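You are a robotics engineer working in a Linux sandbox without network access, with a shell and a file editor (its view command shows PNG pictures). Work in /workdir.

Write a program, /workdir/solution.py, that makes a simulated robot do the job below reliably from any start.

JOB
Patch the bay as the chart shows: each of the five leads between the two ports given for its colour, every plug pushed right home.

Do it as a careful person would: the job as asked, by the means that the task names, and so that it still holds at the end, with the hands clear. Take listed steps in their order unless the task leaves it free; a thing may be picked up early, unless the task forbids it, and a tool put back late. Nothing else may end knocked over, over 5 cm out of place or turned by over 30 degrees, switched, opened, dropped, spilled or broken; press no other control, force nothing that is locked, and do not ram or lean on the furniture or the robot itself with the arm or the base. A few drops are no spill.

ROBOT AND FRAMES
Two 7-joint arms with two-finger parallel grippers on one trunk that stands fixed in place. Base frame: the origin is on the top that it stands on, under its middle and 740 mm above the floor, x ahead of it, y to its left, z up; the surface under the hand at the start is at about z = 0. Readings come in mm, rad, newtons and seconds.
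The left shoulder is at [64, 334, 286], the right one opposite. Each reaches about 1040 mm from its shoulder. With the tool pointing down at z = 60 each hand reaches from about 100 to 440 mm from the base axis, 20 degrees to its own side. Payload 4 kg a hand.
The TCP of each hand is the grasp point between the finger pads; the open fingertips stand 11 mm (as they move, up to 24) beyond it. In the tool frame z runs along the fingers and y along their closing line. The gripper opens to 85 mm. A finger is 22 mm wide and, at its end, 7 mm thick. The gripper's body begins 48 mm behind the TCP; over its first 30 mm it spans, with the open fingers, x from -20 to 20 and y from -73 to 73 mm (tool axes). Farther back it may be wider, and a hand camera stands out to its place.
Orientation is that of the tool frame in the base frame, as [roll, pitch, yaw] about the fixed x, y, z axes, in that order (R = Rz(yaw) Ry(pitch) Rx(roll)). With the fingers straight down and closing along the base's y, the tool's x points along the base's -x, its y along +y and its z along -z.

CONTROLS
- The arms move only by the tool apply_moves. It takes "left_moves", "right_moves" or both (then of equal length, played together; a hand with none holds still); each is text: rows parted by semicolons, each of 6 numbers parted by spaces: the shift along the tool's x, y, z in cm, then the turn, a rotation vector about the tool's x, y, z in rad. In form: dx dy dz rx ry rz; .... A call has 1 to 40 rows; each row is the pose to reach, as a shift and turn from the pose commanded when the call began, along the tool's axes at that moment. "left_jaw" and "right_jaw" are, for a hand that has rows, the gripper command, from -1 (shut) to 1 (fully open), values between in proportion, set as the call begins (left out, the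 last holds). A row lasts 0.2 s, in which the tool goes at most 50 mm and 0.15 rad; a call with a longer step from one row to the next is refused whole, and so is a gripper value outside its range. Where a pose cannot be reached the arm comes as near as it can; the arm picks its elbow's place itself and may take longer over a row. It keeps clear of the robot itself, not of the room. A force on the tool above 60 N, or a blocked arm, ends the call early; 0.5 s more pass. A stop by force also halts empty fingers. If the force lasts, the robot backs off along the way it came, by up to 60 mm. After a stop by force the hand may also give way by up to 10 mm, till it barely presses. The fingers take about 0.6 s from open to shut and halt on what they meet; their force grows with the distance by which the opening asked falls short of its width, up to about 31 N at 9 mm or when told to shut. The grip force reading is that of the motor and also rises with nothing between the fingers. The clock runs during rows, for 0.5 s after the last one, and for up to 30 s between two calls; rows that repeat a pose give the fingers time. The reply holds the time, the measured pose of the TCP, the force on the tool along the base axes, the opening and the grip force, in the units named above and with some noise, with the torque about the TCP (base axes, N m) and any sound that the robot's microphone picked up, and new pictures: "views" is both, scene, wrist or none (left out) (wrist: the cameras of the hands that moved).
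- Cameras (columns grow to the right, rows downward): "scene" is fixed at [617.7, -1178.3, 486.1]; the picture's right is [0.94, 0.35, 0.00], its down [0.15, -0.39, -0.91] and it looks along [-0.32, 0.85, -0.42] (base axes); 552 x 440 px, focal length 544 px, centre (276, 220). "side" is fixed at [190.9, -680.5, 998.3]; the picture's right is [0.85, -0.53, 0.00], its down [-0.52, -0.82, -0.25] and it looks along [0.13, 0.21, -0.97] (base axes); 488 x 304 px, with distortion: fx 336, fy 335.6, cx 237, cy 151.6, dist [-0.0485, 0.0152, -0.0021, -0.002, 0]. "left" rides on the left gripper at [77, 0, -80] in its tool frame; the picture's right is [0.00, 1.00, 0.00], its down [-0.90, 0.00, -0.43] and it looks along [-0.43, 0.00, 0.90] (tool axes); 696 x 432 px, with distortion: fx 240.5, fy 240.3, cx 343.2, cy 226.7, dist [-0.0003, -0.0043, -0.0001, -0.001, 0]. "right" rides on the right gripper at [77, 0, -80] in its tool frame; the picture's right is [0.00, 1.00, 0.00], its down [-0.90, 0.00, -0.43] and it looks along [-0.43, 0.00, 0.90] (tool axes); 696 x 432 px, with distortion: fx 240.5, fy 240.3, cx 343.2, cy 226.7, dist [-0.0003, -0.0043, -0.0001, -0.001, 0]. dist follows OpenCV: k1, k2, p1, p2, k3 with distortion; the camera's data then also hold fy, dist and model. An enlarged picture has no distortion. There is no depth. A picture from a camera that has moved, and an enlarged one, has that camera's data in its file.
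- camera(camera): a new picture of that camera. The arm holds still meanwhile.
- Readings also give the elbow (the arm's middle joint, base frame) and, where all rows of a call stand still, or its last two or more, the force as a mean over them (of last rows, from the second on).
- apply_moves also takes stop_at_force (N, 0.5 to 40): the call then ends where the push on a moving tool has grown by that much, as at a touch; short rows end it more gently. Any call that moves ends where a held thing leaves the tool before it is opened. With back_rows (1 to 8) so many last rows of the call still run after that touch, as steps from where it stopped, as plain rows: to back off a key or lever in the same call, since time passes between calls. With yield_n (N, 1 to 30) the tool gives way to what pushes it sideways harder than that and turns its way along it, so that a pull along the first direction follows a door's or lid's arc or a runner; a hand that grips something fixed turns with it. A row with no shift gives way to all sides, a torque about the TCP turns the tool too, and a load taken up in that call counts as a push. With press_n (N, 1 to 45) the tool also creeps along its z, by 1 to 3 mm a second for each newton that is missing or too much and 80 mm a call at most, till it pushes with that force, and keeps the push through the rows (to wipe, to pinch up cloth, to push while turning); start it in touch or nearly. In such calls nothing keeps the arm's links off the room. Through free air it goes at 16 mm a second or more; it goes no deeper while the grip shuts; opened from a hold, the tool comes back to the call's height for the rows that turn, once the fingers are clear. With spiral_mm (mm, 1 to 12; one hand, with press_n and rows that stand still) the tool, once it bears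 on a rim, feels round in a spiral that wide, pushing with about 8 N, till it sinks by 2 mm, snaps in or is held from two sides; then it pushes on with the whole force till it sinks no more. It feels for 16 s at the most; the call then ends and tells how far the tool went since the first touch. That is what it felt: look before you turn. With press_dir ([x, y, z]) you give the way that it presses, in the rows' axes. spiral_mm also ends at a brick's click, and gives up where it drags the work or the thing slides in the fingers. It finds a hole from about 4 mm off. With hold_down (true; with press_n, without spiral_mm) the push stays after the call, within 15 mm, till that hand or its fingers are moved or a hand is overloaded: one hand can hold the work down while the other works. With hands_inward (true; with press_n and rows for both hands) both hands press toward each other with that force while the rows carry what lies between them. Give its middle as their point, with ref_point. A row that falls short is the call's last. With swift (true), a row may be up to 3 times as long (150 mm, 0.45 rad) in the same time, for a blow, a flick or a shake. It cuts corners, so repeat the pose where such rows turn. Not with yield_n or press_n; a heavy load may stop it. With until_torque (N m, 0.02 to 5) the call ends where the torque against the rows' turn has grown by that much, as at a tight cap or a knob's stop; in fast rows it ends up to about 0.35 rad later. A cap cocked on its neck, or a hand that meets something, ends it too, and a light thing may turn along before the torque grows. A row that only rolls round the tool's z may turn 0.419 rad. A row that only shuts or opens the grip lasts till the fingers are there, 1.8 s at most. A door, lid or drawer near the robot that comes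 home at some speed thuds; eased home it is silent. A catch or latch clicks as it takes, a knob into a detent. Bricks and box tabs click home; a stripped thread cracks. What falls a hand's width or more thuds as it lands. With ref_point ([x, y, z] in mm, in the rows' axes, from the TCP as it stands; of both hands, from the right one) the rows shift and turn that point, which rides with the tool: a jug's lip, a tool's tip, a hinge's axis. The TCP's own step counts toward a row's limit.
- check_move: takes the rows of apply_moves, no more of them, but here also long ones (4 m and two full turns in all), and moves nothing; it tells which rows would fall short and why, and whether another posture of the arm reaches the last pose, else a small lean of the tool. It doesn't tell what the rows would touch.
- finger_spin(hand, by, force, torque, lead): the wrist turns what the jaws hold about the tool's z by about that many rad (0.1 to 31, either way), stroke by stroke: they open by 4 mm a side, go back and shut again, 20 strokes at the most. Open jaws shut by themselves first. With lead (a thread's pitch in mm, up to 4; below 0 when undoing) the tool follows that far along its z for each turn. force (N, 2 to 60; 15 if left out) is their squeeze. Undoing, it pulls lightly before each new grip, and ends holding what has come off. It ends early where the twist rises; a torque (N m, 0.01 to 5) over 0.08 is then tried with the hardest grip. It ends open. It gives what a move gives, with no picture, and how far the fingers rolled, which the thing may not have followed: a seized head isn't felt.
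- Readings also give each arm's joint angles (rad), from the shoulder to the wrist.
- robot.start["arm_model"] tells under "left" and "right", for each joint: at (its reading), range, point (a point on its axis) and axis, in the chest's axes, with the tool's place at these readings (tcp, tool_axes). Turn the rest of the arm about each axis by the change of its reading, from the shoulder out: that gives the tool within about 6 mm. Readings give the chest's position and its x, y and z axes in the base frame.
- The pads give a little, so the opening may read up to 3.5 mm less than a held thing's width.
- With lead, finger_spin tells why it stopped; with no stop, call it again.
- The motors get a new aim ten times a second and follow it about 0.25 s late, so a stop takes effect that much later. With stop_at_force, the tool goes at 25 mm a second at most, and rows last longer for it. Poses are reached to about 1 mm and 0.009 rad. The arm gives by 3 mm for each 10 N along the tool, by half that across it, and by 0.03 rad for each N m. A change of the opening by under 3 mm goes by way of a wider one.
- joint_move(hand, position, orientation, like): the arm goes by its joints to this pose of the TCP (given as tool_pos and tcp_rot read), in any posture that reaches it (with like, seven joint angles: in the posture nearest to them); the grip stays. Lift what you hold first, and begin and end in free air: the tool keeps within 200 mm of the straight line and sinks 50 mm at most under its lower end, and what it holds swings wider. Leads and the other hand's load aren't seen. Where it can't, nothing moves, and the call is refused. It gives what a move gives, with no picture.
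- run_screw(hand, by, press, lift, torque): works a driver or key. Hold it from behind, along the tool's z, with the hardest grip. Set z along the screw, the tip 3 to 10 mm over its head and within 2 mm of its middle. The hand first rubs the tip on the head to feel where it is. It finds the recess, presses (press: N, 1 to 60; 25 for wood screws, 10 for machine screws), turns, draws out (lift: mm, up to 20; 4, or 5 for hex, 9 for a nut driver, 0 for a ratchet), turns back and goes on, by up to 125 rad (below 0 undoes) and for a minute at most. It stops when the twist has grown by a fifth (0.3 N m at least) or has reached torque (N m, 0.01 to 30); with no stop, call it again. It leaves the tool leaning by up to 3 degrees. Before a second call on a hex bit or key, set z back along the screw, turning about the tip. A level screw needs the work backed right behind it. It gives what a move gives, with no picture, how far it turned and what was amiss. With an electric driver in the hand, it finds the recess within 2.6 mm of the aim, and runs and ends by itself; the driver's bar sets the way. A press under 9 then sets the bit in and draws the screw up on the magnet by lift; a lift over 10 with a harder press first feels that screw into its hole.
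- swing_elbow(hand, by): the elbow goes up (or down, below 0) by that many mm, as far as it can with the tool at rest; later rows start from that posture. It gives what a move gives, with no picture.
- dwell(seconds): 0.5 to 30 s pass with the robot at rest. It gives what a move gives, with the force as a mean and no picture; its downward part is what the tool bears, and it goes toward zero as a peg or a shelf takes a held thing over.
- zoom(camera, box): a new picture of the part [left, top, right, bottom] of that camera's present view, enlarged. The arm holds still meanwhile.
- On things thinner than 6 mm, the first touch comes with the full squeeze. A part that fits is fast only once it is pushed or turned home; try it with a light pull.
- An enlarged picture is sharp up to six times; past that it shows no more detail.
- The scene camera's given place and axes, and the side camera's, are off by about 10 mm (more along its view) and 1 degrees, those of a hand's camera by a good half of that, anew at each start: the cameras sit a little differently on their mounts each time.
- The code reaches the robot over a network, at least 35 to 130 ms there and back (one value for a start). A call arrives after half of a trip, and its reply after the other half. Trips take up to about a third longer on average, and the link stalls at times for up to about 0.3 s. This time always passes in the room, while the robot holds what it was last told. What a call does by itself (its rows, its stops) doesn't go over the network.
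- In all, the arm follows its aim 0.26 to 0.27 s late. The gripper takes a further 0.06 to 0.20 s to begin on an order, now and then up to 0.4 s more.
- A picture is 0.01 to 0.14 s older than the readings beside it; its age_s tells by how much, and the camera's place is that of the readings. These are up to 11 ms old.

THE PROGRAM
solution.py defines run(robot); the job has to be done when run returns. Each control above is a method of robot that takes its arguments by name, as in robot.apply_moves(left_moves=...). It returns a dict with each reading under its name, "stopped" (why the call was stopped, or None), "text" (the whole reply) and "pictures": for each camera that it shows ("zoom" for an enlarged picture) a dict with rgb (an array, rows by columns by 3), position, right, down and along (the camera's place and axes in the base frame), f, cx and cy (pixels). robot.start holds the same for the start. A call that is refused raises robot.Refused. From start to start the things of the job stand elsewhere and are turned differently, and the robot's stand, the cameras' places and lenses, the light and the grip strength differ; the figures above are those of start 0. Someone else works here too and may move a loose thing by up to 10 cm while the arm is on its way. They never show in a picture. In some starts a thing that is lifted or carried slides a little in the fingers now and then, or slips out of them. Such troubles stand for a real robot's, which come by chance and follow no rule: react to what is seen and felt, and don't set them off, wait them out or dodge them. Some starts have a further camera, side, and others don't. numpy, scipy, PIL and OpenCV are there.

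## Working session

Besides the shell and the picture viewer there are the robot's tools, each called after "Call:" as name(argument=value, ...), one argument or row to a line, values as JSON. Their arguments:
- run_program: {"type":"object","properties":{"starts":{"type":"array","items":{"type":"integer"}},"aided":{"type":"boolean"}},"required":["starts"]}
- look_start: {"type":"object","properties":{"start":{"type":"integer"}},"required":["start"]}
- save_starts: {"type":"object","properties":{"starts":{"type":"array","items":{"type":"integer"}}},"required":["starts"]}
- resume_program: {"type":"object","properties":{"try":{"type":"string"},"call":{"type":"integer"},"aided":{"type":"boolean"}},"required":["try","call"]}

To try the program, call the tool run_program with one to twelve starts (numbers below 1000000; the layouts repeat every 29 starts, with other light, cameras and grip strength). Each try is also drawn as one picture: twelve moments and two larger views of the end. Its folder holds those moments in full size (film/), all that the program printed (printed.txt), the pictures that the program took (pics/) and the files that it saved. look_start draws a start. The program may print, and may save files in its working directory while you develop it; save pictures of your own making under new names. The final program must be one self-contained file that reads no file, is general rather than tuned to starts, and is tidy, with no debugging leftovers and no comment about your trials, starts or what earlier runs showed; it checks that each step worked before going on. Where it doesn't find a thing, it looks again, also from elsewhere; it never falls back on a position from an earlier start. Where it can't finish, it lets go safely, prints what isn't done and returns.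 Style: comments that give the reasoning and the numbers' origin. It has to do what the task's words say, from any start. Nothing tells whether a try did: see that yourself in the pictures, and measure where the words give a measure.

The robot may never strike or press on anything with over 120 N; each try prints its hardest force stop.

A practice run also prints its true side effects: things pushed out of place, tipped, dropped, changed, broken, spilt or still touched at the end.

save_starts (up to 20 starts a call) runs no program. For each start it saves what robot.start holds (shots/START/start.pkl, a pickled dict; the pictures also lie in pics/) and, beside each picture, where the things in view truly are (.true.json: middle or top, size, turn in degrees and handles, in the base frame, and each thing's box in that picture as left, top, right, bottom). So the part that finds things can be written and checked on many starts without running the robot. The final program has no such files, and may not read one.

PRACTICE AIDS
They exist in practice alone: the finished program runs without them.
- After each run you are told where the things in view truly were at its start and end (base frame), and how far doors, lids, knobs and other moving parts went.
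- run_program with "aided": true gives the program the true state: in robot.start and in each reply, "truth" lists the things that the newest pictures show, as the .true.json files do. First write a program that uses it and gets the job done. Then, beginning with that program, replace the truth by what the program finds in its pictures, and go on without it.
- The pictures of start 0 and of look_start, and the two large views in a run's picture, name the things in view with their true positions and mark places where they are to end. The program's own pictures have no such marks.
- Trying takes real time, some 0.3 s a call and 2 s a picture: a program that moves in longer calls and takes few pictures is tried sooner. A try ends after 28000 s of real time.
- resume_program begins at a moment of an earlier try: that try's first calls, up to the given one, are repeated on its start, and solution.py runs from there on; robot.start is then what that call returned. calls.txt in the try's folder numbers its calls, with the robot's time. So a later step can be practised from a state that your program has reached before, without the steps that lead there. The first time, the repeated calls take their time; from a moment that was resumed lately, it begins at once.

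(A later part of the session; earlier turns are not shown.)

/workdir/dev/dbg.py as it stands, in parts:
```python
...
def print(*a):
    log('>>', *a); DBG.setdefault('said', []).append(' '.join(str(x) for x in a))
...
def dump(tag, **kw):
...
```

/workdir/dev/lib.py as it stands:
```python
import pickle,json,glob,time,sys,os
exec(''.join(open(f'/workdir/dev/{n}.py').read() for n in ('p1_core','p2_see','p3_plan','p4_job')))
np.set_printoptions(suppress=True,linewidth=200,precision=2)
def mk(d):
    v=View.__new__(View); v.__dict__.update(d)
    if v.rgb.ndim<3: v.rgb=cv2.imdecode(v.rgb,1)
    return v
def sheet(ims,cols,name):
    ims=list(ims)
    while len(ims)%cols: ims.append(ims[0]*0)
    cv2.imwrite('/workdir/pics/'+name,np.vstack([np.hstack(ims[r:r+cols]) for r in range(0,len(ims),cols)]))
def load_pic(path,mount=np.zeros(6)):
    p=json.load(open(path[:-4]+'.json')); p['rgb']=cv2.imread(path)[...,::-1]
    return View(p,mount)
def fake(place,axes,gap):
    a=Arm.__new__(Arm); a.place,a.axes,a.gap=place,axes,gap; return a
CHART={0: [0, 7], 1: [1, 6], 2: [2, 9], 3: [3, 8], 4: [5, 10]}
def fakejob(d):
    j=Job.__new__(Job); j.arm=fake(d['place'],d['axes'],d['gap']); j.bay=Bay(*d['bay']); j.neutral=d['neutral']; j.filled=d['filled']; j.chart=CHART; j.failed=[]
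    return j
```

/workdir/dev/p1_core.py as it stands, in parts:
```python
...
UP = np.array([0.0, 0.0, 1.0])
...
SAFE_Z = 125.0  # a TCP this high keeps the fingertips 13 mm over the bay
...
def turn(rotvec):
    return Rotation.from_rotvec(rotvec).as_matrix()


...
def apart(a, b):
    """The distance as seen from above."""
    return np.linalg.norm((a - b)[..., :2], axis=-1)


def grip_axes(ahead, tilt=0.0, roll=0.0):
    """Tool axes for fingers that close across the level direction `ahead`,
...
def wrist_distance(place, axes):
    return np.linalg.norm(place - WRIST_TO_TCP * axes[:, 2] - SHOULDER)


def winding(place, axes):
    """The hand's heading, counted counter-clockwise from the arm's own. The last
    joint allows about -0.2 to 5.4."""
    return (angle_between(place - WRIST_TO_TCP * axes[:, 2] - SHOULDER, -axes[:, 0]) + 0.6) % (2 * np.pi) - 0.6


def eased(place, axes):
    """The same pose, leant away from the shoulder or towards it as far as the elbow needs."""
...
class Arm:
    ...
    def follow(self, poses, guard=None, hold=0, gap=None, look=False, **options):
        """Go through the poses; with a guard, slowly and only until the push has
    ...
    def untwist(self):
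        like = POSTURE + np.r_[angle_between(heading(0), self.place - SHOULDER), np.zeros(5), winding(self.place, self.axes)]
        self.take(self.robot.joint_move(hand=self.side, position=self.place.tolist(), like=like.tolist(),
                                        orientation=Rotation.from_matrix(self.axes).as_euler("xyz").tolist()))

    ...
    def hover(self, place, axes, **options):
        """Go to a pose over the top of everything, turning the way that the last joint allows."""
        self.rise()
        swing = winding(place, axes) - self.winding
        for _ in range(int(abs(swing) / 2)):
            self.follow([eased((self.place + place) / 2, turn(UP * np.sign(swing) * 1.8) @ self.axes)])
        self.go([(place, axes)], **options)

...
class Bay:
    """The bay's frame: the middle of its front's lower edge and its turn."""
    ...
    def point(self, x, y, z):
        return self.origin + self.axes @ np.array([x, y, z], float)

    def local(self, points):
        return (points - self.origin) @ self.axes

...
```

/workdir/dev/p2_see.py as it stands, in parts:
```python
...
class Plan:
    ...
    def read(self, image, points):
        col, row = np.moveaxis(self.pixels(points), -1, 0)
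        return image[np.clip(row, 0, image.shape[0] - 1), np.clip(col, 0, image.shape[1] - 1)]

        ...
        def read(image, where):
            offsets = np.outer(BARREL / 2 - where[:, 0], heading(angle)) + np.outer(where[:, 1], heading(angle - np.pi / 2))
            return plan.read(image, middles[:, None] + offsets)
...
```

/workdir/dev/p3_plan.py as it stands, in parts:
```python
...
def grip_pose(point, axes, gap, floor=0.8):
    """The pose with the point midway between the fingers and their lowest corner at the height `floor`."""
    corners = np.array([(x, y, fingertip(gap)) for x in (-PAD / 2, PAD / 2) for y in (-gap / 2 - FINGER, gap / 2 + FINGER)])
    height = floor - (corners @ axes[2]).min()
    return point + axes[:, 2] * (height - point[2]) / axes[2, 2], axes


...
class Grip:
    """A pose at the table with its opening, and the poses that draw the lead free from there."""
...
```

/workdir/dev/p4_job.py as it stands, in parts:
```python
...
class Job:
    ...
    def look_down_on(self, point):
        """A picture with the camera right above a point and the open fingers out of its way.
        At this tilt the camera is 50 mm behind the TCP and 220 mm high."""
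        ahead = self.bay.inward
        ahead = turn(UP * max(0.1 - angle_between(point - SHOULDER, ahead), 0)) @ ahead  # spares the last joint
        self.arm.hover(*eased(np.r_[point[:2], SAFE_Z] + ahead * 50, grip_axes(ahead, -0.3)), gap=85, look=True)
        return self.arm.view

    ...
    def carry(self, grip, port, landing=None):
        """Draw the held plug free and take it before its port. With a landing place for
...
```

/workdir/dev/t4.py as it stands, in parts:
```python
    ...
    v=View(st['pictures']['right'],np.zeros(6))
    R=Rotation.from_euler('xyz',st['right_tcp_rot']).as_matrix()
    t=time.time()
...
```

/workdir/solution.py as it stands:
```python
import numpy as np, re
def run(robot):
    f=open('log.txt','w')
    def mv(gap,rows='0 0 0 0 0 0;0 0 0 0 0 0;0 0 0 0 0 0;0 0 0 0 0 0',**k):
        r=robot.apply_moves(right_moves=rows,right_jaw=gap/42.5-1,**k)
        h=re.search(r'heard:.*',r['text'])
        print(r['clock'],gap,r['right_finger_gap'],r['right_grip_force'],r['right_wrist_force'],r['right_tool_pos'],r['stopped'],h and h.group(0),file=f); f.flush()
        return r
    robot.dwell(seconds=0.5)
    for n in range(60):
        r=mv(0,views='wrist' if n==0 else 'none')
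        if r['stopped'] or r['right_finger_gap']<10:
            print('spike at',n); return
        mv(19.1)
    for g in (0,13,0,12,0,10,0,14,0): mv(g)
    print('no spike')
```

```bash
cd /workdir; grep -v "^   " runs/019_start152/log.txt | cut -c1-210 | head -150
```

```text
CAL [ 454.5 -341.6  -45.3] [ 7.6 -1.9  0.8  1.9 -6.6  4.8]
>> chart: red between ports 1 and 8
>> chart: yellow between ports 2 and 7
>> chart: green between ports 3 and 10
>> chart: blue between ports 4 and 9
>> chart: purple between ports 6 and 11
MAP 1 survey red [-103.5 -133.6    7. ] hd 15 pitch 0.00 sc 1.50; red [ -57.2 -133.2    7. ] hd 21 pitch 0.00 sc 1.50; yellow [ 194.8 -131.     7. ] hd -3 pitch 0.00 sc 1.50; yellow [ 240.8 -131.     7. ] hd -3
CHOOSE blue ['blue [ 85.6 -69.2   7. ] hd -9 pitch 0.00 sc 1.50', 'blue [130.6 -76.2   7. ] hd -9 pitch 0.00 sc 1.50'] 0
MAP 2 look 
EXAMINE blue [ 85.8 -69.7   6.8] hd -9 pitch 0.00 sc 0.93 path 232
GRIP [ 82.2 -93.4   6.7] hd -9 tilt 0.08 roll -0.00 gap 22.0 cost 1.1 draw [[82.0, -95.0, 32.0]]
FAR [ 156. -235.    0.] cost 2.9
HELD 3 [-25.5  -0.1  19.9] pitch 0.106 yaw 0.009 sc 0.75 tip [ 90.1 -39.   12.8]
HELD 4 [-27.   -0.1  21.7] pitch 0.066 yaw 0.012 sc 0.88 tip [-100.2  -11.2   35.9]
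AIM bay shift [-0.  -0.1  0. ] nuts [[-98.0, 40.0, 95.0]]
PRESSED 4 8.0 tip [ 0.2 12.8  1.8] room 34 -
PRESSED 4 8.0 tip [ 0.1 20.7 -3.7] room 34 -
PRESSED 4 14.0 tip [ 0.1 32.  -4.6] room 34 SNAP
PRESSED 4 12.0 tip [ 0.2 33.5 -7.8] room 34 -
>> blue plug put into port 4
MAP 5 survey red [-103.5 -132.6    7. ] hd 15 pitch 0.00 sc 1.50; red [ -57.2 -132.2    7. ] hd 21 pitch 0.00 sc 1.50; yellow [ 194.8 -131.     7. ] hd -3 pitch 0.00 sc 1.50; yellow [ 240.8 -132.     7. ] hd -3
CHOOSE blue ['blue [135.1 -76.2   7. ] hd -51 pitch 0.00 sc 1.46'] 0
MAP 6 look 
EXAMINE blue [134.8 -77.7   6.7] hd -53 pitch 0.00 sc 0.96 path 232
GRIP [115.8 -92.4   6.6] hd -53 tilt 0.08 roll -0.00 gap 22.0 cost 1.1 draw [[115.0, -93.0, 32.0]]
HELD 7 [-24.   -0.4  20.7] pitch -0.040 yaw -0.004 sc 0.83 tip [158.7 -59.6   8.3]
HELD 8 [-24.4   0.   20.8] pitch -0.010 yaw -0.005 sc 0.84 tip [ 97.9 -11.6  40.2]
AIM bay shift [-0.2 -0.2  0. ] nuts [[98.0, 40.0, 95.0]]
PRESSED 9 8.0 tip [ 0.6 13.   1.5] room 35 -
PRESSED 9 8.0 tip [ 0.8 18.5 -0.2] room 35 -
PRESSED 9 14.0 tip [ 0.7 31.3 -0.5] room 35 SNAP
PRESSED 9 12.0 tip [ 1.  31.5 -4.4] room 35 -
>> blue plug put into port 9
MAP 9 survey red [-103.5 -133.6    7. ] hd 15 pitch 0.00 sc 1.50; red [ -58.2 -132.2    7. ] hd 21 pitch 0.00 sc 1.08; yellow [ 194.8 -131.     7. ] hd -3 pitch 0.00 sc 1.50; yellow [ 240.8 -132.     7. ] hd -3
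CHOOSE purple ['purple [ -6.2 -57.    7. ] hd -3 pitch 0.00 sc 1.50', 'purple [ 37.8 -55.    7. ] hd -3 pitch 0.00 sc 1.50'] 0
MAP 10 look 
EXAMINE purple [ 38.3 -55.7   6.9] hd -4 pitch 0.00 sc 0.93 path 232
GRIP [ 36.8 -79.6   6.8] hd -4 tilt 0.08 roll -0.00 gap 22.0 cost 1.1 draw [[37.0, -81.0, 32.0]]
FAR [  12. -259.    0.] cost 11.7
HELD 11 [-23.1  -0.   20. ] pitch -0.054 yaw 0.003 sc 0.68 tip [ 40.  -25.7   7.8]
HELD 12 [-23.8   0.2  20. ] pitch -0.015 yaw -0.005 sc 0.83 tip [173.2 -11.2  40.2]
AIM bay shift [0.1 0.1 0. ] nuts [[173.0, 40.0, 94.0]]
PRESSED 11 8.0 tip [ 0.7 12.9  1.8] room 35 -
PRESSED 11 8.0 tip [ 0.7 18.4  0. ] room 35 -
PRESSED 11 14.0 tip [ 0.6 29.  -0.6] room 35 -
PRESSED 11 17.0 tip [ 0.9 31.5 -3.4] room 35 SNAP
PRESSED 11 12.0 tip [ 0.8 31.3 -5.4] room 35 -
>> purple plug put into port 11
SIGHT [ 455.  -341.6  -45.3]
MAP 13 survey red [-107.1 -140.     7. ] hd 45 pitch 0.00 sc 1.50; red [ -66.3 -123.8    7. ] hd 57 pitch 0.00 sc 1.50; yellow [ 194.8 -131.     7. ] hd -3 pitch 0.00 sc 1.50; yellow [ 240.8 -132.     7. ] hd -
CHOOSE purple ['purple [-24.4 -28.2   7. ] hd -9 pitch 0.00 sc 1.50'] 0
MAP 14 look 
EXAMINE purple [-23.6 -29.3   7. ] hd -11 pitch 0.00 sc 0.93 path 232
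GRIP [-28.2 -52.9   6.9] hd -11 tilt 0.08 roll 0.00 gap 22.0 cost 1.1 draw [[-28.0, -54.0, 32.0]]
HELD 15 [-23.7   0.   19.7] pitch -0.027 yaw -0.005 sc 0.83 tip [-17.5   0.3   9.5]
HELD 16 [-24.3  -0.1  19.6] pitch -0.009 yaw -0.002 sc 0.83 tip [-25.1 -11.3  40.8]
AIM bay shift [-0.5  0.2  0. ] nuts [[-25.0, 40.0, 94.0]]
PRESSED 6 8.0 tip [ 0.7 12.   2.2] room 35 -
PRESSED 6 8.0 tip [ 1.  19.6 -1.9] room 35 -
PRESSED 6 14.0 tip [ 0.7 24.6 -3.6] room 35 -
PRESSED 6 17.0 tip [ 1.1 30.5 -4.1] room 35 SNAP
PRESSED 6 12.0 tip [ 0.7 31.1 -9. ] room 35 -
>> purple plug put into port 6
SIGHT [ 455.  -341.3  -45.3]
MAP 17 survey red [-106.1 -140.     7. ] hd 45 pitch 0.00 sc 1.50; red [ -73.9 -118.     7. ] hd 69 pitch 0.00 sc 1.06; yellow [ 194.8 -132.     7. ] hd -3 pitch 0.00 sc 1.50; yellow [ 240.8 -133.     7. ] hd -
CHOOSE green ['green [-217.7  -64.2    7. ] hd 9 pitch 0.00 sc 1.50', 'green [-171.7  -57.2    7. ] hd 9 pitch 0.00 sc 1.50'] 0
MAP 18 look 
EXAMINE green [-171.2  -57.     6.6] hd 8 pitch 0.00 sc 0.93 path 232
GRIP [-167.7  -80.8    6.5] hd 8 tilt -0.10 roll -0.00 gap 22.0 cost 1.6 draw [[-168.0, -79.0, 32.0]]
FAR [-108. -259.    0.] cost 5.9
LIFT
HELD 19 [-24.    0.2  15.8] pitch 0.153 yaw -0.003 sc 0.83 tip [-175.2  -27.9    8.5]
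HELD 20 [-24.3   0.1  16.2] pitch 0.152 yaw 0.006 sc 0.92 tip [137.7 -12.9  40.2]
AIM bay shift [ 0.  -1.1  0. ] nuts [[136.0, 39.0, 95.0]]
PRESSED 10 8.0 tip [ 0.5 18.7  0.3] room 27 -
>> green plug put into port 10
INSPECT 10 green [135.6 -12.   40. ] hd 0 pitch 0.00 sc 0.93 dx 0.1
PRESSED 10 14.0 tip [ 0.4 30.7 -1.2] room 40 SNAP
PRESSED 10 12.0 tip [ 0.8 30.7 -2.4] room 40 -
MAP 21 survey red [-106.1 -139.     7. ] hd 45 pitch 0.00 sc 1.50; red [ -74.9 -116.     7. ] hd 69 pitch 0.00 sc 1.08; yellow [ 193.8 -131.     7. ] hd -3 pitch 0.00 sc 1.50; yellow [ 239.8 -132.     7. ] hd -
CHOOSE green ['green [ -84.8 -254.7    7. ] hd 99 pitch 0.00 sc 1.50'] 0
MAP 22 look 
EXAMINE green [ -83.9 -253.7    6.8] hd 98 pitch 0.00 sc 0.92 path 232
GRIP [ -60.1 -250.5    6.7] hd 98 tilt 0.08 roll -0.00 gap 22.0 cost 1.1 draw [[-59.0, -250.0, 32.0]]
HELD 23 [-24.6   0.4  20. ] pitch -0.032 yaw -0.001 sc 0.85 tip [-113.8 -257.4    8.5]
HELD 24 [-24.7  -0.1  19.9] pitch -0.013 yaw 0.004 sc 0.81 tip [-136.8  -12.3   39. ]
AIM bay shift [0.1 1.  0. ] nuts [[-135.0, 41.0, 95.0]]
PRESSED 3 8.0 tip [ 0.1 13.4  1. ] room 35 -
PRESSED 3 8.0 tip [ 0.4 18.7 -0.2] room 35 -
PRESSED 3 14.0 tip [ 0.4 29.5 -0.6] room 35 -
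PRESSED 3 17.0 tip [ 0.4 31.6 -2.4] room 35 SNAP
PRESSED 3 12.0 tip [ 1.  32.2 -7.7] room 35 -
>> green plug put into port 3
SIGHT [ 455.1 -340.9  -45.4]
MAP 25 survey red [-106.1 -140.1    7. ] hd 45 pitch 0.00 sc 1.50; yellow [ 194.8 -132.     7. ] hd -3 pitch 0.00 sc 1.50; yellow [ 240.8 -132.     7. ] hd -3 pitch 0.00 sc 1.50
MAP 26 survey red [-107.1 -139.1    7. ] hd 45 pitch 0.00 sc 1.49; yellow [ 240.8 -133.     7. ] hd -3 pitch 0.00 sc 1.50; yellow [ 194.8 -132.     7. ] hd -3 pitch 0.00 sc 1.48
MAP 27 survey red [-106.1 -140.1    7. ] hd 45 pitch 0.00 sc 1.50; yellow [ 194.8 -132.     7. ] hd -3 pitch 0.00 sc 1.42; yellow [ 238. -133.    7.] hd 3 pitch 0.00 sc 1.36
MAP 28 survey red [-107.1 -139.1    7. ] hd 45 pitch 0.00 sc 1.50; yellow [ 240.8 -133.     7. ] hd -3 pitch 0.00 sc 1.50; yellow [ 194.8 -132.     7. ] hd -3 pitch 0.00 sc 1.50
CHOOSE red ['red [-107.1 -139.1    7. ] hd 45 pitch 0.00 sc 1.50'] 0
MAP 29 look 
EXAMINE red [-106.9 -140.8    6.7] hd 47 pitch 0.00 sc 0.92 path 232
GRIP [ -87.2 -159.3    6.6] hd 47 tilt 0.20 roll -0.00 gap 22.0 cost 1.6 draw [[-84.0, -162.0, 33.0]]
FAR [  60. -223.    0.] cost 3.6
LIFT
HELD 30 [-26.    0.1  25.1] pitch -0.171 yaw 0.001 sc 0.73 tip [-128.5 -120.     8.2]
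>> the lead could not be taken all the way
UNTWIST [0.7, 0.18, 1.03, 1.76, -0.16, 1.29, -2.0]
MAP 31 survey red [-108.8 -141.9    7. ] hd 27 pitch 0.00 sc 1.50; red [   4.5 -114.6    7. ] hd 15 pitch 0.00 sc 1.30; yellow [ 194.8 -132.     7. ] hd -3 pitch 0.00 sc 1.50; yellow [ 240.8 -132.     7. ] hd -
CHOOSE red ['red [-108.8 -141.9    7. ] hd 27 pitch 0.00 sc 1.50', 'red [   4.5 -114.6    7. ] hd 15 pitch 0.00 sc 1.30'] 1
MAP 32 look 
EXAMINE red [-108.7 -140.5    7.5] hd 27 pitch -0.00 sc 0.93 path 200
GRIP [ -97.7 -161.8    7.6] hd 26 tilt 0.20 roll 0.10 gap 22.0 cost 2.1 draw [[-94.0, -164.0, 35.0]]
FAR [  60. -223.    0.] cost 4.1
LIFT
HELD 33 [-24.7   0.3  25.9] pitch -0.222 yaw 0.003 sc 0.64 tip [-123.8 -112.3    6.8]
>> the lead could not be taken all the way
UNTWIST [0.72, 0.19, 1.04, 1.76, -0.16, 1.29, -2.0]
MAP 34 survey red [-117.2 -154.4    7. ] hd 63 pitch 0.00 sc 1.50; red [   6.9 -170.9    7. ] hd -45 pitch 0.00 sc 1.03; yellow [ 240.8 -133.     7. ] hd -3 pitch 0.00 sc 1.50; yellow [ 194.8 -132.     7. ] hd 
CHOOSE red ['red [-117.2 -154.4    7. ] hd 63 pitch 0.00 sc 1.50', 'red [   6.9 -170.9    7. ] hd -45 pitch 0.00 sc 1.03'] 2
MAP 35 look 
EXAMINE red [-117.2 -154.4    6.7] hd 63 pitch 0.00 sc 0.93 path 232
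GRIP [ -93.2 -166.8    6.6] hd 63 tilt 0.20 roll -0.00 gap 22.0 cost 1.6 draw [[-90.0, -169.0, 33.0]]
FAR [  48. -235.    0.] cost 4.2
LIFT
HELD 36 [-26.6   0.4  24.7] pitch -0.172 yaw 0.005 sc 0.77 tip [-143.3 -140.6    8. ]
>> the lead could not be taken all the way
UNTWIST [0.73, 0.19, 1.06, 1.76, -0.17, 1.29, -2.0]
MAP 37 survey red [ -46.5 -199.6    7. ] hd 15 pitch 0.00 sc 1.48; red [-116.4 -172.5    7. ] hd 105 pitch 0.00 sc 1.46; yellow [ 240.8 -133.     7. ] hd -3 pitch 0.00 sc 1.49; yellow [ 194.8 -132.     7. ] hd 
CHOOSE red ['red [-116.4 -172.5    7. ] hd 105 pitch 0.00 sc 1.46', 'red [ -46.5 -199.6    7. ] hd 15 pitch 0.00 sc 1.48'] 3
MAP 38 look 
EXAMINE red [-115.8 -172.8    6.8] hd 102 pitch 0.00 sc 0.91 path 224
GRIP [ -86.6 -166.3    6.7] hd 102 tilt 0.20 roll 0.00 gap 22.0 cost 1.9 draw [[-83.0, -165.0, 33.0]]
FAR [  60. -223.    0.] cost 3.9
LIFT
HELD 39 [-29.1   0.1  25.9] pitch -0.159 yaw -0.005 sc 0.79 tip [-145.4 -179.6    7.7]
>> the lead could not be taken all the way
UNTWIST [0.72, 0.19, 1.04, 1.77, -0.17, 1.28, -2.0]
MAP 40 survey red [-105.1 -182.8    7. ] hd 129 pitch 0.00 sc 1.50; red [ -19.2 -159.4    7. ] hd 63 pitch 0.00 sc 1.37; yellow [ 194.8 -131.     7. ] hd -3 pitch 0.00 sc 1.43; yellow [ 241.8 -134.     7. ] hd 
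CHOOSE red ['red [-105.1 -182.8    7. ] hd 129 pitch 0.00 sc 1.50', 'red [ -19.2 -159.4    7. ] hd 63 pitch 0.00 sc 1.37'] 4
MAP 41 look 
EXAMINE red [-105.1 -183.     7.3] hd 131 pitch -0.00 sc 0.92 path 232
GRIP [ -82.3 -163.4    7.4] hd 131 tilt 0.08 roll 0.00 gap 22.0 cost 1.5 draw [[-81.0, -162.0, 32.0]]
FAR [  60. -223.    0.] cost 3.4
LIFT
HELD 42 [-31.2  -0.1  21. ] pitch -0.087 yaw -0.002 sc 0.83 tip [-128.7 -203.8    6.6]
>> the lead could not be taken all the way
UNTWIST [0.72, 0.19, 1.05, 1.77, -0.17, 1.29, -2.0]
MAP 43 survey red [ -99.6 -188.3    7. ] hd 141 pitch 0.00 sc 1.50; red [ -14. -140.    7.] hd 93 pitch 0.00 sc 1.45; yellow [ 194.8 -132.     7. ] hd -3 pitch 0.00 sc 1.43; yellow [ 241.8 -134.     7. ] hd -3 
CHOOSE red ['red [ -99.6 -188.3    7. ] hd 141 pitch 0.00 sc 1.50', 'red [ -14. -140.    7.] hd 93 pitch 0.00 sc 1.45'] 5
MAP 44 look 
```

```bash
cd /workdir; grep -n -A14 "HELD 30 " runs/019_start152/log.txt | cut -c1-230; grep -n -A6 "HELD 19 " runs/019_start152/log.txt | cut -c1-230; python - <<'E'
import pickle,glob,numpy as np
np.set_printoptions(suppress=True,precision=3,linewidth=200)
f=sorted(glob.glob('shots/*/start.pkl'))[0]
s=pickle.load(open(f,'rb'))
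m=s['arm_model']['right']
print(m.keys() if isinstance(m,dict) else type(m))
for k,v in m.items(): print(k,v)
E
```

```text
232:HELD 30 [-26.    0.1  25.1] pitch -0.171 yaw 0.001 sc 0.73 tip [-128.5 -120.     8.2]
233-   579s lead_through/lead_through at [  23.7 -159.1  448.9] F [-0.2 -0.4 -0.6] gap 14.0 j7 -1.65 el -10 q2 0.3  
234-   580s lead_through/lead_through at [  34.8 -158.5  449.9] F [ 0.  -0.3 -1.5] gap 14.0 j7 -1.98 el -80 q2 0.4  
235-   602s lead_through/lead_through at [ -84.5 -161.8   31. ] F [ 0.7  0.9 -0.8] gap 14.0 j7 -1.44 el -83 q2 0.6  
236->> the lead could not be taken all the way
237-   604s let_go/set_gap at [ -85.  -161.9   31. ] F [ 0.  -0.7  0. ] gap 20.6 j7 -1.44 el -83 q2 0.6  
238-   609s let_go/rise at [ -81.6 -165.9  123.4] F [ 0.6  1.  -0.4] gap 20.6 j7 -1.24 el -88 q2 0.3  
239-   611s hover at [  0.7 -60.7 301.4] F [0.7 0.1 0.4] gap 20.6 j7 -2.36 el -52 q2 0.2  
240-   616s untwist at [  0.7 -60.6 300.9] F [ 0.5 -0.9  0.5] gap 20.6 j7 -2.00 el 59 q2 0.2  
241-UNTWIST [0.7, 0.18, 1.03, 1.76, -0.16, 1.29, -2.0]
242-   618s look_from/hover at [-39.1 -30.9 271. ] F [0.1 0.1 0.4] gap 21.9 j7 -2.18 el 99 q2 0.4  
243-MAP 31 survey red [-108.8 -141.9    7. ] hd 27 pitch 0.00 sc 1.50; red [   4.5 -114.6    7. ] hd 15 pitch 0.00 sc 1.30; yellow [ 194.8 -132.     7. ] hd -3 pitch 0.00 sc 1.50; yellow [ 240.8 -132.     7. ] hd -3 pitch 0.00 sc 
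244-CHOOSE red ['red [-108.8 -141.9    7. ] hd 27 pitch 0.00 sc 1.50', 'red [   4.5 -114.6    7. ] hd 15 pitch 0.00 sc 1.30'] 1
245-   620s look_down_on/hover at [ -96.9 -118.4  124.1] F [-0.6  0.5  0.2] gap 85.4 j7 -2.13 el 120 q2 0.5  
246-MAP 32 look 
156:HELD 19 [-24.    0.2  15.8] pitch 0.153 yaw -0.003 sc 0.83 tip [-175.2  -27.9    8.5]
157-   378s lead_through/lead_through at [-126.1 -166.3  450.2] F [ 0.3  0.3 -1.2] gap 13.6 j7 -2.63 el -112 q2 -0.3  
158-   399s lead_through/lead_through at [138.1 -64.4  60. ] F [-0.1 -0.6  0.7] gap 13.6 j7 -1.62 el 140 q2 0.9  
159-HELD 20 [-24.3   0.1  16.2] pitch 0.152 yaw 0.006 sc 0.92 tip [137.7 -12.9  40.2]
160-   401s aim/aim at [135.4 -54.8  59. ] F [-0.1 -0.  -0.8] gap 13.6 j7 -1.64 el 141 q2 0.9  
161-AIM bay shift [ 0.  -1.1  0. ] nuts [[136.0, 39.0, 95.0]]
162-   417s plug_in/press at [136.4 -32.7  60.2] F [ 0.5 -1.1 -0.7] gap 13.6 j7 -1.69 el 140 q2 0.9 row 3 : it sank and bears again, or is held from two sides 
dict_keys(['at', 'range', 'point', 'axis', 'slides', 'tcp', 'tool_axes'])
at [0.29007, 0.30735, 0.8985, 1.63782, -0.24766, 1.31441, -2.49285]
range [[-3.05433, 3.05433], [-2.19911, 2.19911], [-3.05433, 3.05433], [0.03491, 2.53073], [-3.05433, 3.05433], [-2.04204, 2.04204], [-3.05433, 3.05433]]
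point [[60.0, -330.0, -128.3], [61.5, -335.2, 0.0], [124.4, -323.1, 200.6], [188.8, -299.7, 399.6], [353.0, -416.3, 345.6], [434.8, -478.1, 318.9], [435.2, -478.1, 151.4]]
axis [[0.0, 0.0, 1.0], [-0.286, 0.9582, 0.0], [-0.29, -0.0865, -0.9531], [0.5365, 0.81, -0.2368], [-0.7713, 0.5845, 0.2518], [0.6041, 0.7969, 0.0005], [-0.0018, 0.0007, 1.0]]
slides [False, False, False, False, False, False, False]
tcp [435.4, -478.2, 9.4]
tool_axes [[-1.0, -0.0002, -0.0018], [-0.0002, 1.0, -0.0007], [0.0018, -0.0007, -1.0]]
```

```bash
cd /workdir; ls runs/019_start152 | head -20; sed -n 1,3p runs/019_start152/calls.txt | cut -c1-400; grep -c . runs/019_start152/calls.txt
```

```text
calls.txt
d001_survey.pkl
d002_look.pkl
d003_held.pkl
d004_held.pkl
d005_survey.pkl
d006_look.pkl
d007_held.pkl
d008_held.pkl
d009_survey.pkl
d010_look.pkl
d011_held.pkl
d012_held.pkl
d013_survey.pkl
d014_look.pkl
d015_held.pkl
d016_held.pkl
d017_survey.pkl
d018_look.pkl
d019_held.pkl
1 2.5 s apply_moves
2 5.1 s apply_moves
3 7.3 s apply_moves
530
```

```bash
cd /workdir; cat > dev/exp9.py <<'E'

# experiment: lifted carries with the empty hand; record joints, compare with check_move
import pickle
def run(robot):
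    job = Job(robot); arm = job.arm; spare = job.spare
    lifted = np.r_[spare.place[:2], max(spare.place[2], 420)]
    spare.follow([(lifted, spare.axes), (np.array([380.0, 260.0, lifted[2]]), spare.axes)])
    job.bay = bay = Bay(454.5, -341.6, np.radians(-45.3))
    rec = []
    raw = robot.apply_moves
    class R:
        start = robot.start; Refused = robot.Refused
        def __getattr__(s, n): return getattr(robot, n)
        def apply_moves(s, **k):
            q0, p0, a0 = arm.joints.copy(), arm.place.copy(), arm.axes.copy()
            r = raw(**k)
            rec.append(dict(q0=q0, p0=p0, a0=a0, rows=k['right_moves'], guard=k.get('stop_at_force'), q1=np.array(r['right_joint angles']), p1=np.array(r['right_tool_pos']), elbow=r['right_elbow']))
            return r
    arm.robot = R()
    for g, hd, tilt, land, port in (((-87, -159), 47, 0.2, (60, -223), 0), ((-168, -81), 8, -0.1, (-108, -259), 9), ((-87, -166), 102, 0.2, (60, -223), 0)):
        arm.hover(*eased(bay.point(0, -60, 300), grip_axes(bay.inward))); arm.untwist()
        arm.hover(*eased(bay.point(-40, -30, 270), grip_axes(bay.inward, -0.25)))
        ahead = turn(UP * np.radians(hd)) @ bay.inward
        axes = grip_axes(ahead, tilt)
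        pose = eased(bay.point(*g, SAFE_Z), axes)
        arm.hover(*pose)
        job.held = (0, np.array([-25., 0, 20]), axes.T @ ahead)
        got = {}
        job.lead_through = lambda grip, route: got.update(route=route)
        job.carry(Grip(0, pose[0], pose, 22, [pose]), port, bay.point(*land, 0))
        route = [p for p in got['route'] if p[0][2] > 124]
        rows = arm.rows(route, 1000)
        print('CHECK', len(rows), robot.check_move(right_moves=';'.join(rows[:40]))['text'][:600])
        for k in range(0, len(route), 3):
            arm.follow(route[k:k + 3])
            print(bay.local(arm.place).round(), np.round(arm.joints, 2), round(float(np.linalg.norm(arm.place - route[k:k + 3][-1][0]))))
    pickle.dump(dict(rec=rec, model=robot.start['arm_model']['right'], chest=robot.start['chest position']), open('rec.pkl', 'wb'))
E
cat dev/p1_core.py dev/p2_see.py dev/p3_plan.py dev/p4_job.py dev/exp9.py > solution.py
```

```text
(no output)
```

Call:
run_program(
  starts=[152],
)

```text
start 152: the program ran to its end; ended at 76 s after 41 calls; force stops 0; side effects: none; picture: runs/022_start152/film.png
truly, at the start (base frame, mm): red patch lead middle [240.0, -494.0, 5.0]; red plug middle [284.0, -367.0, 7.0], turned -30.0 degrees; red plug middle [318.0, -399.0, 7.0], turned -23.0 degrees; yellow patch lead middle [417.0, -680.0, 3.0]; yellow plug middle [494.0, -577.0, 7.0], turned -47.0 degrees; yellow plug middle [526.0, -610.0, 7.0], turned -47.0 degrees; green patch lead middle [196.0, -352.0, 3.0]; green plug middle [254.0, -237.0, 7.0], turned -37.0 degrees; green plug middle [291.0, -265.0, 7.0], turned -37.0 degrees; blue patch lead middle [371.0, -549.0, 3.0]; blue plug middle [460.0, -455.0, 7.0], turned -54.0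 degrees; blue plug middle [487.0, -493.0, 7.0], turned -54.0 degrees; purple patch lead middle [327.0, -481.0, 4.0]; purple plug middle [404.0, -380.0, 7.0], turned -43.0 degrees; purple plug middle [437.0, -412.0, 7.0], turned -49.0 degrees; patch chart middle [624.0, -159.0, 166.0], turned -44.0 degrees
truly, at the end (base frame, mm): red patch lead middle [240.0, -494.0, 5.0]; red plug middle [284.0, -367.0, 7.0], turned -30.0 degrees; red plug middle [318.0, -399.0, 7.0], turned -23.0 degrees; yellow patch lead middle [417.0, -680.0, 3.0]; yellow plug middle [494.0, -577.0, 7.0], turned -47.0 degrees; yellow plug middle [526.0, -610.0, 7.0], turned -47.0 degrees; green patch lead middle [196.0, -352.0, 3.0]; green plug middle [254.0, -237.0, 7.0], turned -37.0 degrees; green plug middle [291.0, -265.0, 7.0], turned -37.0 degrees; blue patch lead middle [371.0, -549.0, 3.0]; blue plug middle [460.0, -455.0, 7.0], turned -54.0 degrees; blue plug middle [487.0, -493.0, 7.0], turned -54.0 degrees; purple patch lead middle [327.0, -481.0, 4.0]; purple plug middle [404.0, -380.0, 7.0], turned -43.0 degrees; purple plug middle [437.0, -412.0, 7.0], turned -49.0 degrees; patch bay middle [495.0, -302.0, 44.0], turned -45.0 degrees
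CHECK 26 right hand would fall short: row 16, 17 (row 16: joint 6 at its end (1 is at the shoulder); short by 5.0 mm and 0.035 rad; another posture of the arm reaches the last pose)
[ -86. -158.  172.] [-0.01  0.09  0.54  2.31 -0.28  0.88 -0.8 ] 2
[ -87. -160.  310.] [ 0.02 -0.14  0.47  1.99 -0.12  1.37 -1.07] 1
[ -87. -160.  450.] [ 0.02 -0.16  0.42  1.55 -0.12  1.82 -1.18] 1
[  24. -158.  450.] [-0.65  0.28 -0.01  1.15 -0.24  2.05 -1.62] 1
[  43. -157.  449.] [-1.15  0.48 -0.92  1.05 -0.    2.05 -2.07] 52
[ -39. -125.  282.] [-1.24  0.39 -0.92  1.75 -0.07  1.46 -2.07] 1
[-137.  -92.  166.] [-1.09  0.44 -0.91  2.19 -0.09  0.94 -2.16] 1
[-170.  -80.  128.] [-0.98  0.5  -0.88  2.32 -0.08  0.71 -2.22] 1
CHECK 22 every row is in reach
[-168.  -83.  169.] [ 1.19  0.08  0.96  2.34 -0.    0.84 -2.44] 3
[-169.  -80.  310.] [ 1.27 -0.23  0.78  2.    0.2   1.4  -2.77] 2
[-169.  -81.  451.] [ 1.29 -0.24  0.71  1.55  0.19  1.87 -2.77] 1
[-123. -164.  450.] [ 0.96 -0.35  0.62  1.61  0.25  1.9  -2.63] 2
[-107. -195.  400.] [ 0.84 -0.39  0.64  1.79  0.29  1.76 -2.56] 1
[ -17. -146.  287.] [ 0.91  0.04  1.23  1.92  0.06  1.25 -2.06] 1
[ 74. -96. 172.] [ 0.41  0.56  1.    1.84 -0.42  1.04 -1.61] 1
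[106. -80. 138.] [ 0.32  0.67  0.93  1.78 -0.51  1.02 -1.57] 2
CHECK 34 right hand would fall short: row 19, 20, 21, 22, 23, 24, 25 (row 19: joint 6 at its end (1 is at the shoulder); short by 10.0 mm and 0.105 rad; another posture of the arm reaches the last pose)
[ -87. -165.  173.] [ 0.6   0.25  1.16  2.24 -0.28  1.01  0.16] 1
[ -87. -165.  308.] [ 0.85 -0.14  1.09  1.94  0.06  1.46 -0.37] 3
[ -86. -166.  451.] [ 0.84 -0.17  0.99  1.5   0.06  1.92 -0.44] 1
[  -8. -162.  449.] [-1.12  0.34 -0.88  1.19  0.03  2.05 -1.33] 31
[  -2. -161.  449.] [-1.15  0.36 -0.94  1.18  0.04  2.05 -1.42] 79
[ -39. -126.  283.] [-1.13  0.34 -0.74  1.75 -0.13  1.48 -2.  ] 1
[-136.  -93.  164.] [-1.    0.39 -0.77  2.2  -0.17  0.94 -2.05] 2
[-171.  -80.  129.] [-0.89  0.45 -0.75  2.32 -0.19  0.73 -2.1 ] 2
```

```bash
cd /workdir; cat > dev/ik.py <<'E'
import pickle, numpy as np
from scipy.spatial.transform import Rotation as Ro
D = pickle.load(open('/workdir/runs/022_start152/rec.pkl','rb'))
M = D['model']; CH = np.array(D['chest'])
AT, RANGE, PT, AX = (np.array(M[k], float) for k in ('at','range','point','axis'))
AX /= np.linalg.norm(AX,axis=1,keepdims=True)
TCP, TA = np.array(M['tcp']), np.array(M['tool_axes']).T
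def rot(a,t):
    K=np.array([[0,-a[2],a[1]],[a[2],0,-a[0]],[-a[1],a[0],0]]); return np.eye(3)+np.sin(t)*K+(1-np.cos(t))*K@K
def fk(q):
    R, t = np.eye(3), np.zeros(3); pts, axs = [], []
    for k in range(7):
        pts.append(R@PT[k]+t); axs.append(R@AX[k])
        r = rot(AX[k], q[k]-AT[k]); t = t + R@(PT[k]-r@PT[k]); R = R@r
    return R@TCP+t+CH, R@TA, np.array(pts)+CH, np.array(axs)
def solve(q, p, A, W=np.ones(7), rest=None, gain=0, it=6, lam=0.02):
    for _ in range(it):
        pp, R, pts, axs = fk(q)
        J = np.r_[np.cross(axs, pp-pts).T/1000, axs.T*0.3]
        e = np.r_[(p-pp)/1000, 0.3*Ro.from_matrix(A@R.T).as_rotvec()]
        w = W.copy()
        for _ in range(3):
            Jw = J*w
            dq = w*(Jw.T@np.linalg.solve(Jw@Jw.T+lam**2*np.eye(6), e))
            hit = ((q+dq>RANGE[:,1])|(q+dq<RANGE[:,0]))&(w>0)
            if not hit.any(): break
            w[hit]=0
        if rest is not None:
            n = np.linalg.svd(J)[2][-1]; dq = dq + gain*n*(n@(rest-q))
        q = np.clip(q+dq, *RANGE.T)
    return q
def play(r, **k):
    q = r['q0'].copy(); p0, A0, _, _ = fk(q)
    for row in r['rows'].split(';'):
        v = np.array(row.split(), float)
        q = solve(q, p0+A0@v[:3]*10, A0@Ro.from_rotvec(v[3:]).as_matrix(), **k)
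    return q
if __name__=='__main__':
    np.set_printoptions(suppress=True,precision=2,linewidth=200)
    for r in D['rec']:
        q = play(r)
        n = np.linalg.svd((lambda pp,R,pts,axs: np.r_[np.cross(axs, pp-pts).T/1000, axs.T*0.3])(*fk(q)))[2][-1]; n*=np.sign(n[0])
        print(len(r['rows'].split(';')), r['q1'], q-r['q1'], 'null %.2f'%(n@(r['q1']-q)), np.linalg.norm(fk(r['q1'])[0]-r['p1']).round())
E
python dev/ik.py
```

```text
7 [ 0.37  0.14  0.62  1.76 -0.09  1.27 -2.09] [ 0.01  0.    0.01 -0.    0.    0.   -0.01] null -0.01 0.0
3 [ 0.85  0.37  1.    1.72 -0.11  1.36 -2.19] [-0.    0.    0.   -0.   -0.    0.01  0.01] null -0.01 1.0
8 [-0.08  0.22  0.51  2.39 -0.42  0.73 -0.61] [ 0.25  0.04  0.31  0.01 -0.1   0.03  0.13] null -0.43 1.0
4 [-0.01  0.09  0.54  2.31 -0.28  0.88 -0.8 ] [ 0.    0.    0.01  0.   -0.    0.    0.01] null -0.01 1.0
6 [ 0.02 -0.14  0.47  1.99 -0.12  1.37 -1.07] [ 0.02 -0.    0.02 -0.    0.    0.   -0.01] null -0.03 0.0
6 [ 0.02 -0.16  0.42  1.55 -0.12  1.82 -1.18] [ 0.02 -0.    0.01  0.    0.   -0.01 -0.  ] null -0.02 1.0
6 [-0.65  0.28 -0.01  1.15 -0.24  2.05 -1.62] [ 0.01 -0.01  0.01  0.02 -0.   -0.01  0.  ] null -0.02 0.0
4 [-1.15  0.47 -0.92  1.05 -0.    2.05 -2.07] [-0.03  0.08 -0.04  0.09  0.05 -0.11 -0.09] null 0.11 0.0
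7 [-1.24  0.39 -0.92  1.75 -0.07  1.46 -2.07] [ 0. -0.  0. -0. -0.  0. -0.] null 0.00 0.0
6 [-1.09  0.44 -0.91  2.19 -0.09  0.94 -2.16] [-0.02 -0.   -0.01  0.   -0.   -0.01  0.  ] null 0.01 0.0
2 [-0.98  0.5  -0.89  2.32 -0.08  0.71 -2.23] [ 0.01  0.    0.01 -0.   -0.   -0.    0.  ] null -0.01 0.0
7 [-0.87  0.22 -0.85  1.72  0.17  1.28 -2.38] [-0.01  0.   -0.02  0.    0.01  0.   -0.01] null 0.03 1.0
3 [ 0.85  0.38  1.01  1.72 -0.11  1.37 -2.19] [-0.02 -0.01 -0.03  0.    0.01 -0.   -0.01] null 0.03 1.0
5 [ 1.05  0.24  0.9   2.4  -0.2   0.67 -2.22] [ 0.01  0.01  0.01  0.01 -0.01 -0.01  0.01] null -0.02 0.0
4 [ 1.19  0.08  0.96  2.33 -0.    0.84 -2.44] [ 0.02  0.    0.01 -0.01 -0.    0.01  0.  ] null -0.02 0.0
6 [ 1.27 -0.23  0.78  2.    0.2   1.4  -2.77] [ 0.01 -0.    0.02 -0.    0.    0.01 -0.  ] null -0.02 0.0
6 [ 1.29 -0.24  0.71  1.55  0.19  1.87 -2.77] [-0.   -0.   -0.    0.    0.   -0.01  0.  ] null 0.00 1.0
3 [ 0.96 -0.35  0.62  1.61  0.25  1.9  -2.63] [ 0.25 -0.08  0.08  0.01  0.06  0.04 -0.16] null -0.32 1.0
3 [ 0.84 -0.39  0.64  1.79  0.29  1.76 -2.56] [ 0.09 -0.03  0.03  0.    0.02  0.01 -0.06] null -0.12 1.0
6 [ 0.91  0.04  1.23  1.92  0.06  1.25 -2.06] [ 0.01  0.01  0.01 -0.   -0.01 -0.    0.01] null -0.02 0.0
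6 [ 0.41  0.56  1.    1.84 -0.42  1.04 -1.61] [ 0.01  0.01  0.02  0.   -0.01  0.01  0.02] null -0.04 0.0
2 [ 0.32  0.67  0.93  1.77 -0.51  1.02 -1.57] [ 0.    0.01  0.    0.   -0.   -0.01  0.01] null -0.00 0.0
5 [ 0.8   0.21  1.17  1.77 -0.2   1.29 -1.94] [-0.    0.   -0.01 -0.   -0.    0.   -0.01] null 0.01 0.0
3 [ 0.92  0.41  1.12  1.72 -0.16  1.38 -2.12] [-0.    0.    0.   -0.   -0.    0.01  0.  ] null -0.00 1.0
16 [ 1.08 -0.13  0.99  2.36  0.4   0.69 -0.93] [-0.01 -0.   -0.01  0.01  0.01 -0.01 -0.01] null 0.00 0.0
4 [ 0.45  0.4   1.06  2.32 -0.45  0.88  0.36] [ 0.03  0.02  0.04 -0.   -0.02  0.02  0.03] null -0.07 0.0
4 [ 0.6   0.25  1.16  2.24 -0.28  1.01  0.16] [ 0.    0.02  0.01 -0.   -0.01  0.    0.02] null -0.02 0.0
6 [ 0.85 -0.14  1.09  1.94  0.06  1.46 -0.37] [ 0.02 -0.02  0.02 -0.01  0.01  0.01 -0.01] null -0.03 1.0
6 [ 0.84 -0.17  0.99  1.5   0.06  1.92 -0.44] [ 0.02 -0.01 -0.    0.01  0.01 -0.   -0.01] null -0.02 1.0
12 [-1.11  0.34 -0.88  1.19  0.03  2.05 -1.33] [-0.03  0.09 -0.03 -0.06 -0.01 -0.01 -0.39] null 0.19 0.0
9 [-1.15  0.36 -0.94  1.18  0.04  2.05 -1.42] [-0.03  0.2  -0.02 -0.04  0.01 -0.1  -0.74] null 0.36 0.0
11 [-1.13  0.34 -0.74  1.75 -0.13  1.48 -2.  ] [-0.    0.   -0.01 -0.    0.   -0.01 -0.  ] null 0.01 1.0
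6 [-1.    0.39 -0.77  2.2  -0.17  0.94 -2.05] [ 0.   -0.    0.   -0.   -0.01  0.01 -0.  ] null -0.01 1.0
2 [-0.89  0.45 -0.75  2.32 -0.19  0.73 -2.1 ] [-0.01  0.01 -0.01  0.    0.01 -0.01 -0.01] null 0.02 1.0
```

```bash
cd /workdir; cat > dev/t25.py <<'E'
# offline test of lifted carries with a kinematic model
import sys; sys.path.insert(0,'/workdir/dev')
from lib import *
import ik
class Fake:
    Refused=Exception
    def __init__(s): s.q=ik.AT.copy(); s.start=s.reply(); s.worst=0
    def reply(s):
        p,A,pts,_=ik.fk(s.q)
        return {'right_tool_pos':p,'right_tcp_rot':Rotation.from_matrix(A).as_euler('xyz'),'right_wrist_force':np.zeros(3),'right_finger_gap':14,'right_elbow':pts[3],'right_joint angles':s.q,'stopped':None,'text':''}
    def apply_moves(s,right_moves,**k):
        p0,A0,_,_=ik.fk(s.q)
        for row in right_moves.split(';'):
            v=np.array(row.split(),float); p=p0+A0@v[:3]*10
            s.q=ik.solve(s.q,p,A0@turn(v[3:]),it=3)
            miss=np.linalg.norm(ik.fk(s.q)[0]-p)
            if miss>s.worst: s.worst=miss; s.wq=s.q.copy(); s.wp=p
        return s.reply()
    def joint_move(s,hand,position,like,orientation):
        s.q=ik.solve(np.array(like),np.array(position),Rotation.from_euler('xyz',orientation).as_matrix(),it=30); return s.reply()
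cases=[]
for f in sorted(glob.glob('/workdir/runs/01[89]_*/log.txt')):
    L=open(f).read().split('\n'); cal=[l for l in L if l.startswith('CAL')]
    if not cal: continue
    b=np.array(cal[0].split('[')[1].split(']')[0].split(),float)*[1,1,1/57.3]
    for k,l in enumerate(L):
        if l=='LIFT':
            g=[x for x in L[:k] if x.startswith('GRIP')][-1]; far=L[k-1]
            pt=np.array(g.split('[')[1].split(']')[0].split(),float); w=g.split(']')[1].split()
            col=[x for x in L[:k] if x.startswith('CHOOSE')][-1].split()[1]
            land=np.array(far.split('[')[1].split(']')[0].split(),float)
            ports=CHART[COLOURS.index(col)]
            port=min(ports,key=lambda p:abs(np.hypot(PORT_X[p]-land[0],land[1]+44)-320))
            cases.append((b,pt,np.radians(float(w[1])),float(w[3]),float(w[5]),land,port))
rng=np.random.default_rng(0)
real=len(cases)
for k in range(int(sys.argv[1])):
    b,_,_,_,_,land,port=cases[rng.integers(real)]; b=cases[rng.integers(real)][0]
    cases.append((b,np.r_[rng.uniform(-230,230),rng.uniform(-230,-60),7],np.radians(rng.uniform(-60,130)),rng.choice([0.08,0.08,0.2,-0.1]),0,land+np.r_[rng.normal(0,15,2),0],port))
bad=0;n=0
for i,(b,pt,hd,tilt,roll,land,port) in enumerate(cases):
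    r=Fake(); j=Job.__new__(Job); j.arm=arm=Arm(r,'right'); j.bay=bay=Bay(*b)
    ahead=turn(UP*hd)@bay.inward
    place,axes=grip_pose(bay.point(*pt),grip_axes(ahead,tilt,roll),22)
    if wrist_distance(place,axes)<WRIST_NEAREST or not -0.15<winding(place,axes)<5: continue
    try:
        arm.hover(*eased(bay.point(0,-60,300),grip_axes(bay.inward))); arm.untwist()
        arm.hover(*eased(bay.point(-40,-30,270),grip_axes(bay.inward,-0.25)))
        j.look_down_on(bay.point(*pt))
        arm.hover(np.r_[place[:2],SAFE_Z],axes); arm.go([(place,axes)])
    except Trouble: continue
    n+=1; r.worst=0
    j.held=(0,axes.T@(bay.point(*pt)+ahead*25-place),axes.T@ahead)
    try: j.carry(Grip(0,place,(place,axes),22,[(place+UP*7,axes)]),port,bay.point(*land)); ok=r.worst<15
    except Trouble: ok=False
    if not ok:
        bad+=1; print('real' if i<real else 'rand',pt.round(),round(np.degrees(hd)),tilt,land.round(),port+1,'miss %.0f at'%r.worst,bay.local(r.wp).round(),'r %.0f'%apart(r.wp,SHOULDER),r.wq)
print(bad,'of',n,'real',real)
E
time python dev/t25.py 150
```

```text
real [-110. -204.    8.] 70 0.2 [  48. -235.    0.] 1 miss 17 at [  48. -170.  450.] r 360 [-1.18  0.5  -0.91  1.06  0.02  2.02 -2.08]
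rand [ -17. -181.    7.] -16 0.2 [  89. -236.    0.] 1 miss 24 at [  89. -171.  450.] r 400 [-1.08  0.55 -0.78  0.95  0.02  2.04 -2.03]
rand [ -66. -105.    7.] 53 0.2 [  69. -187.    0.] 1 miss 15 at [  69. -122.  450.] r 392 [-1.01  0.56 -0.87  0.95  0.02  2.04 -2.18]
3 of 197 real 84
real	0m17.923s
user	0m18.035s
sys	0m0.046s
```

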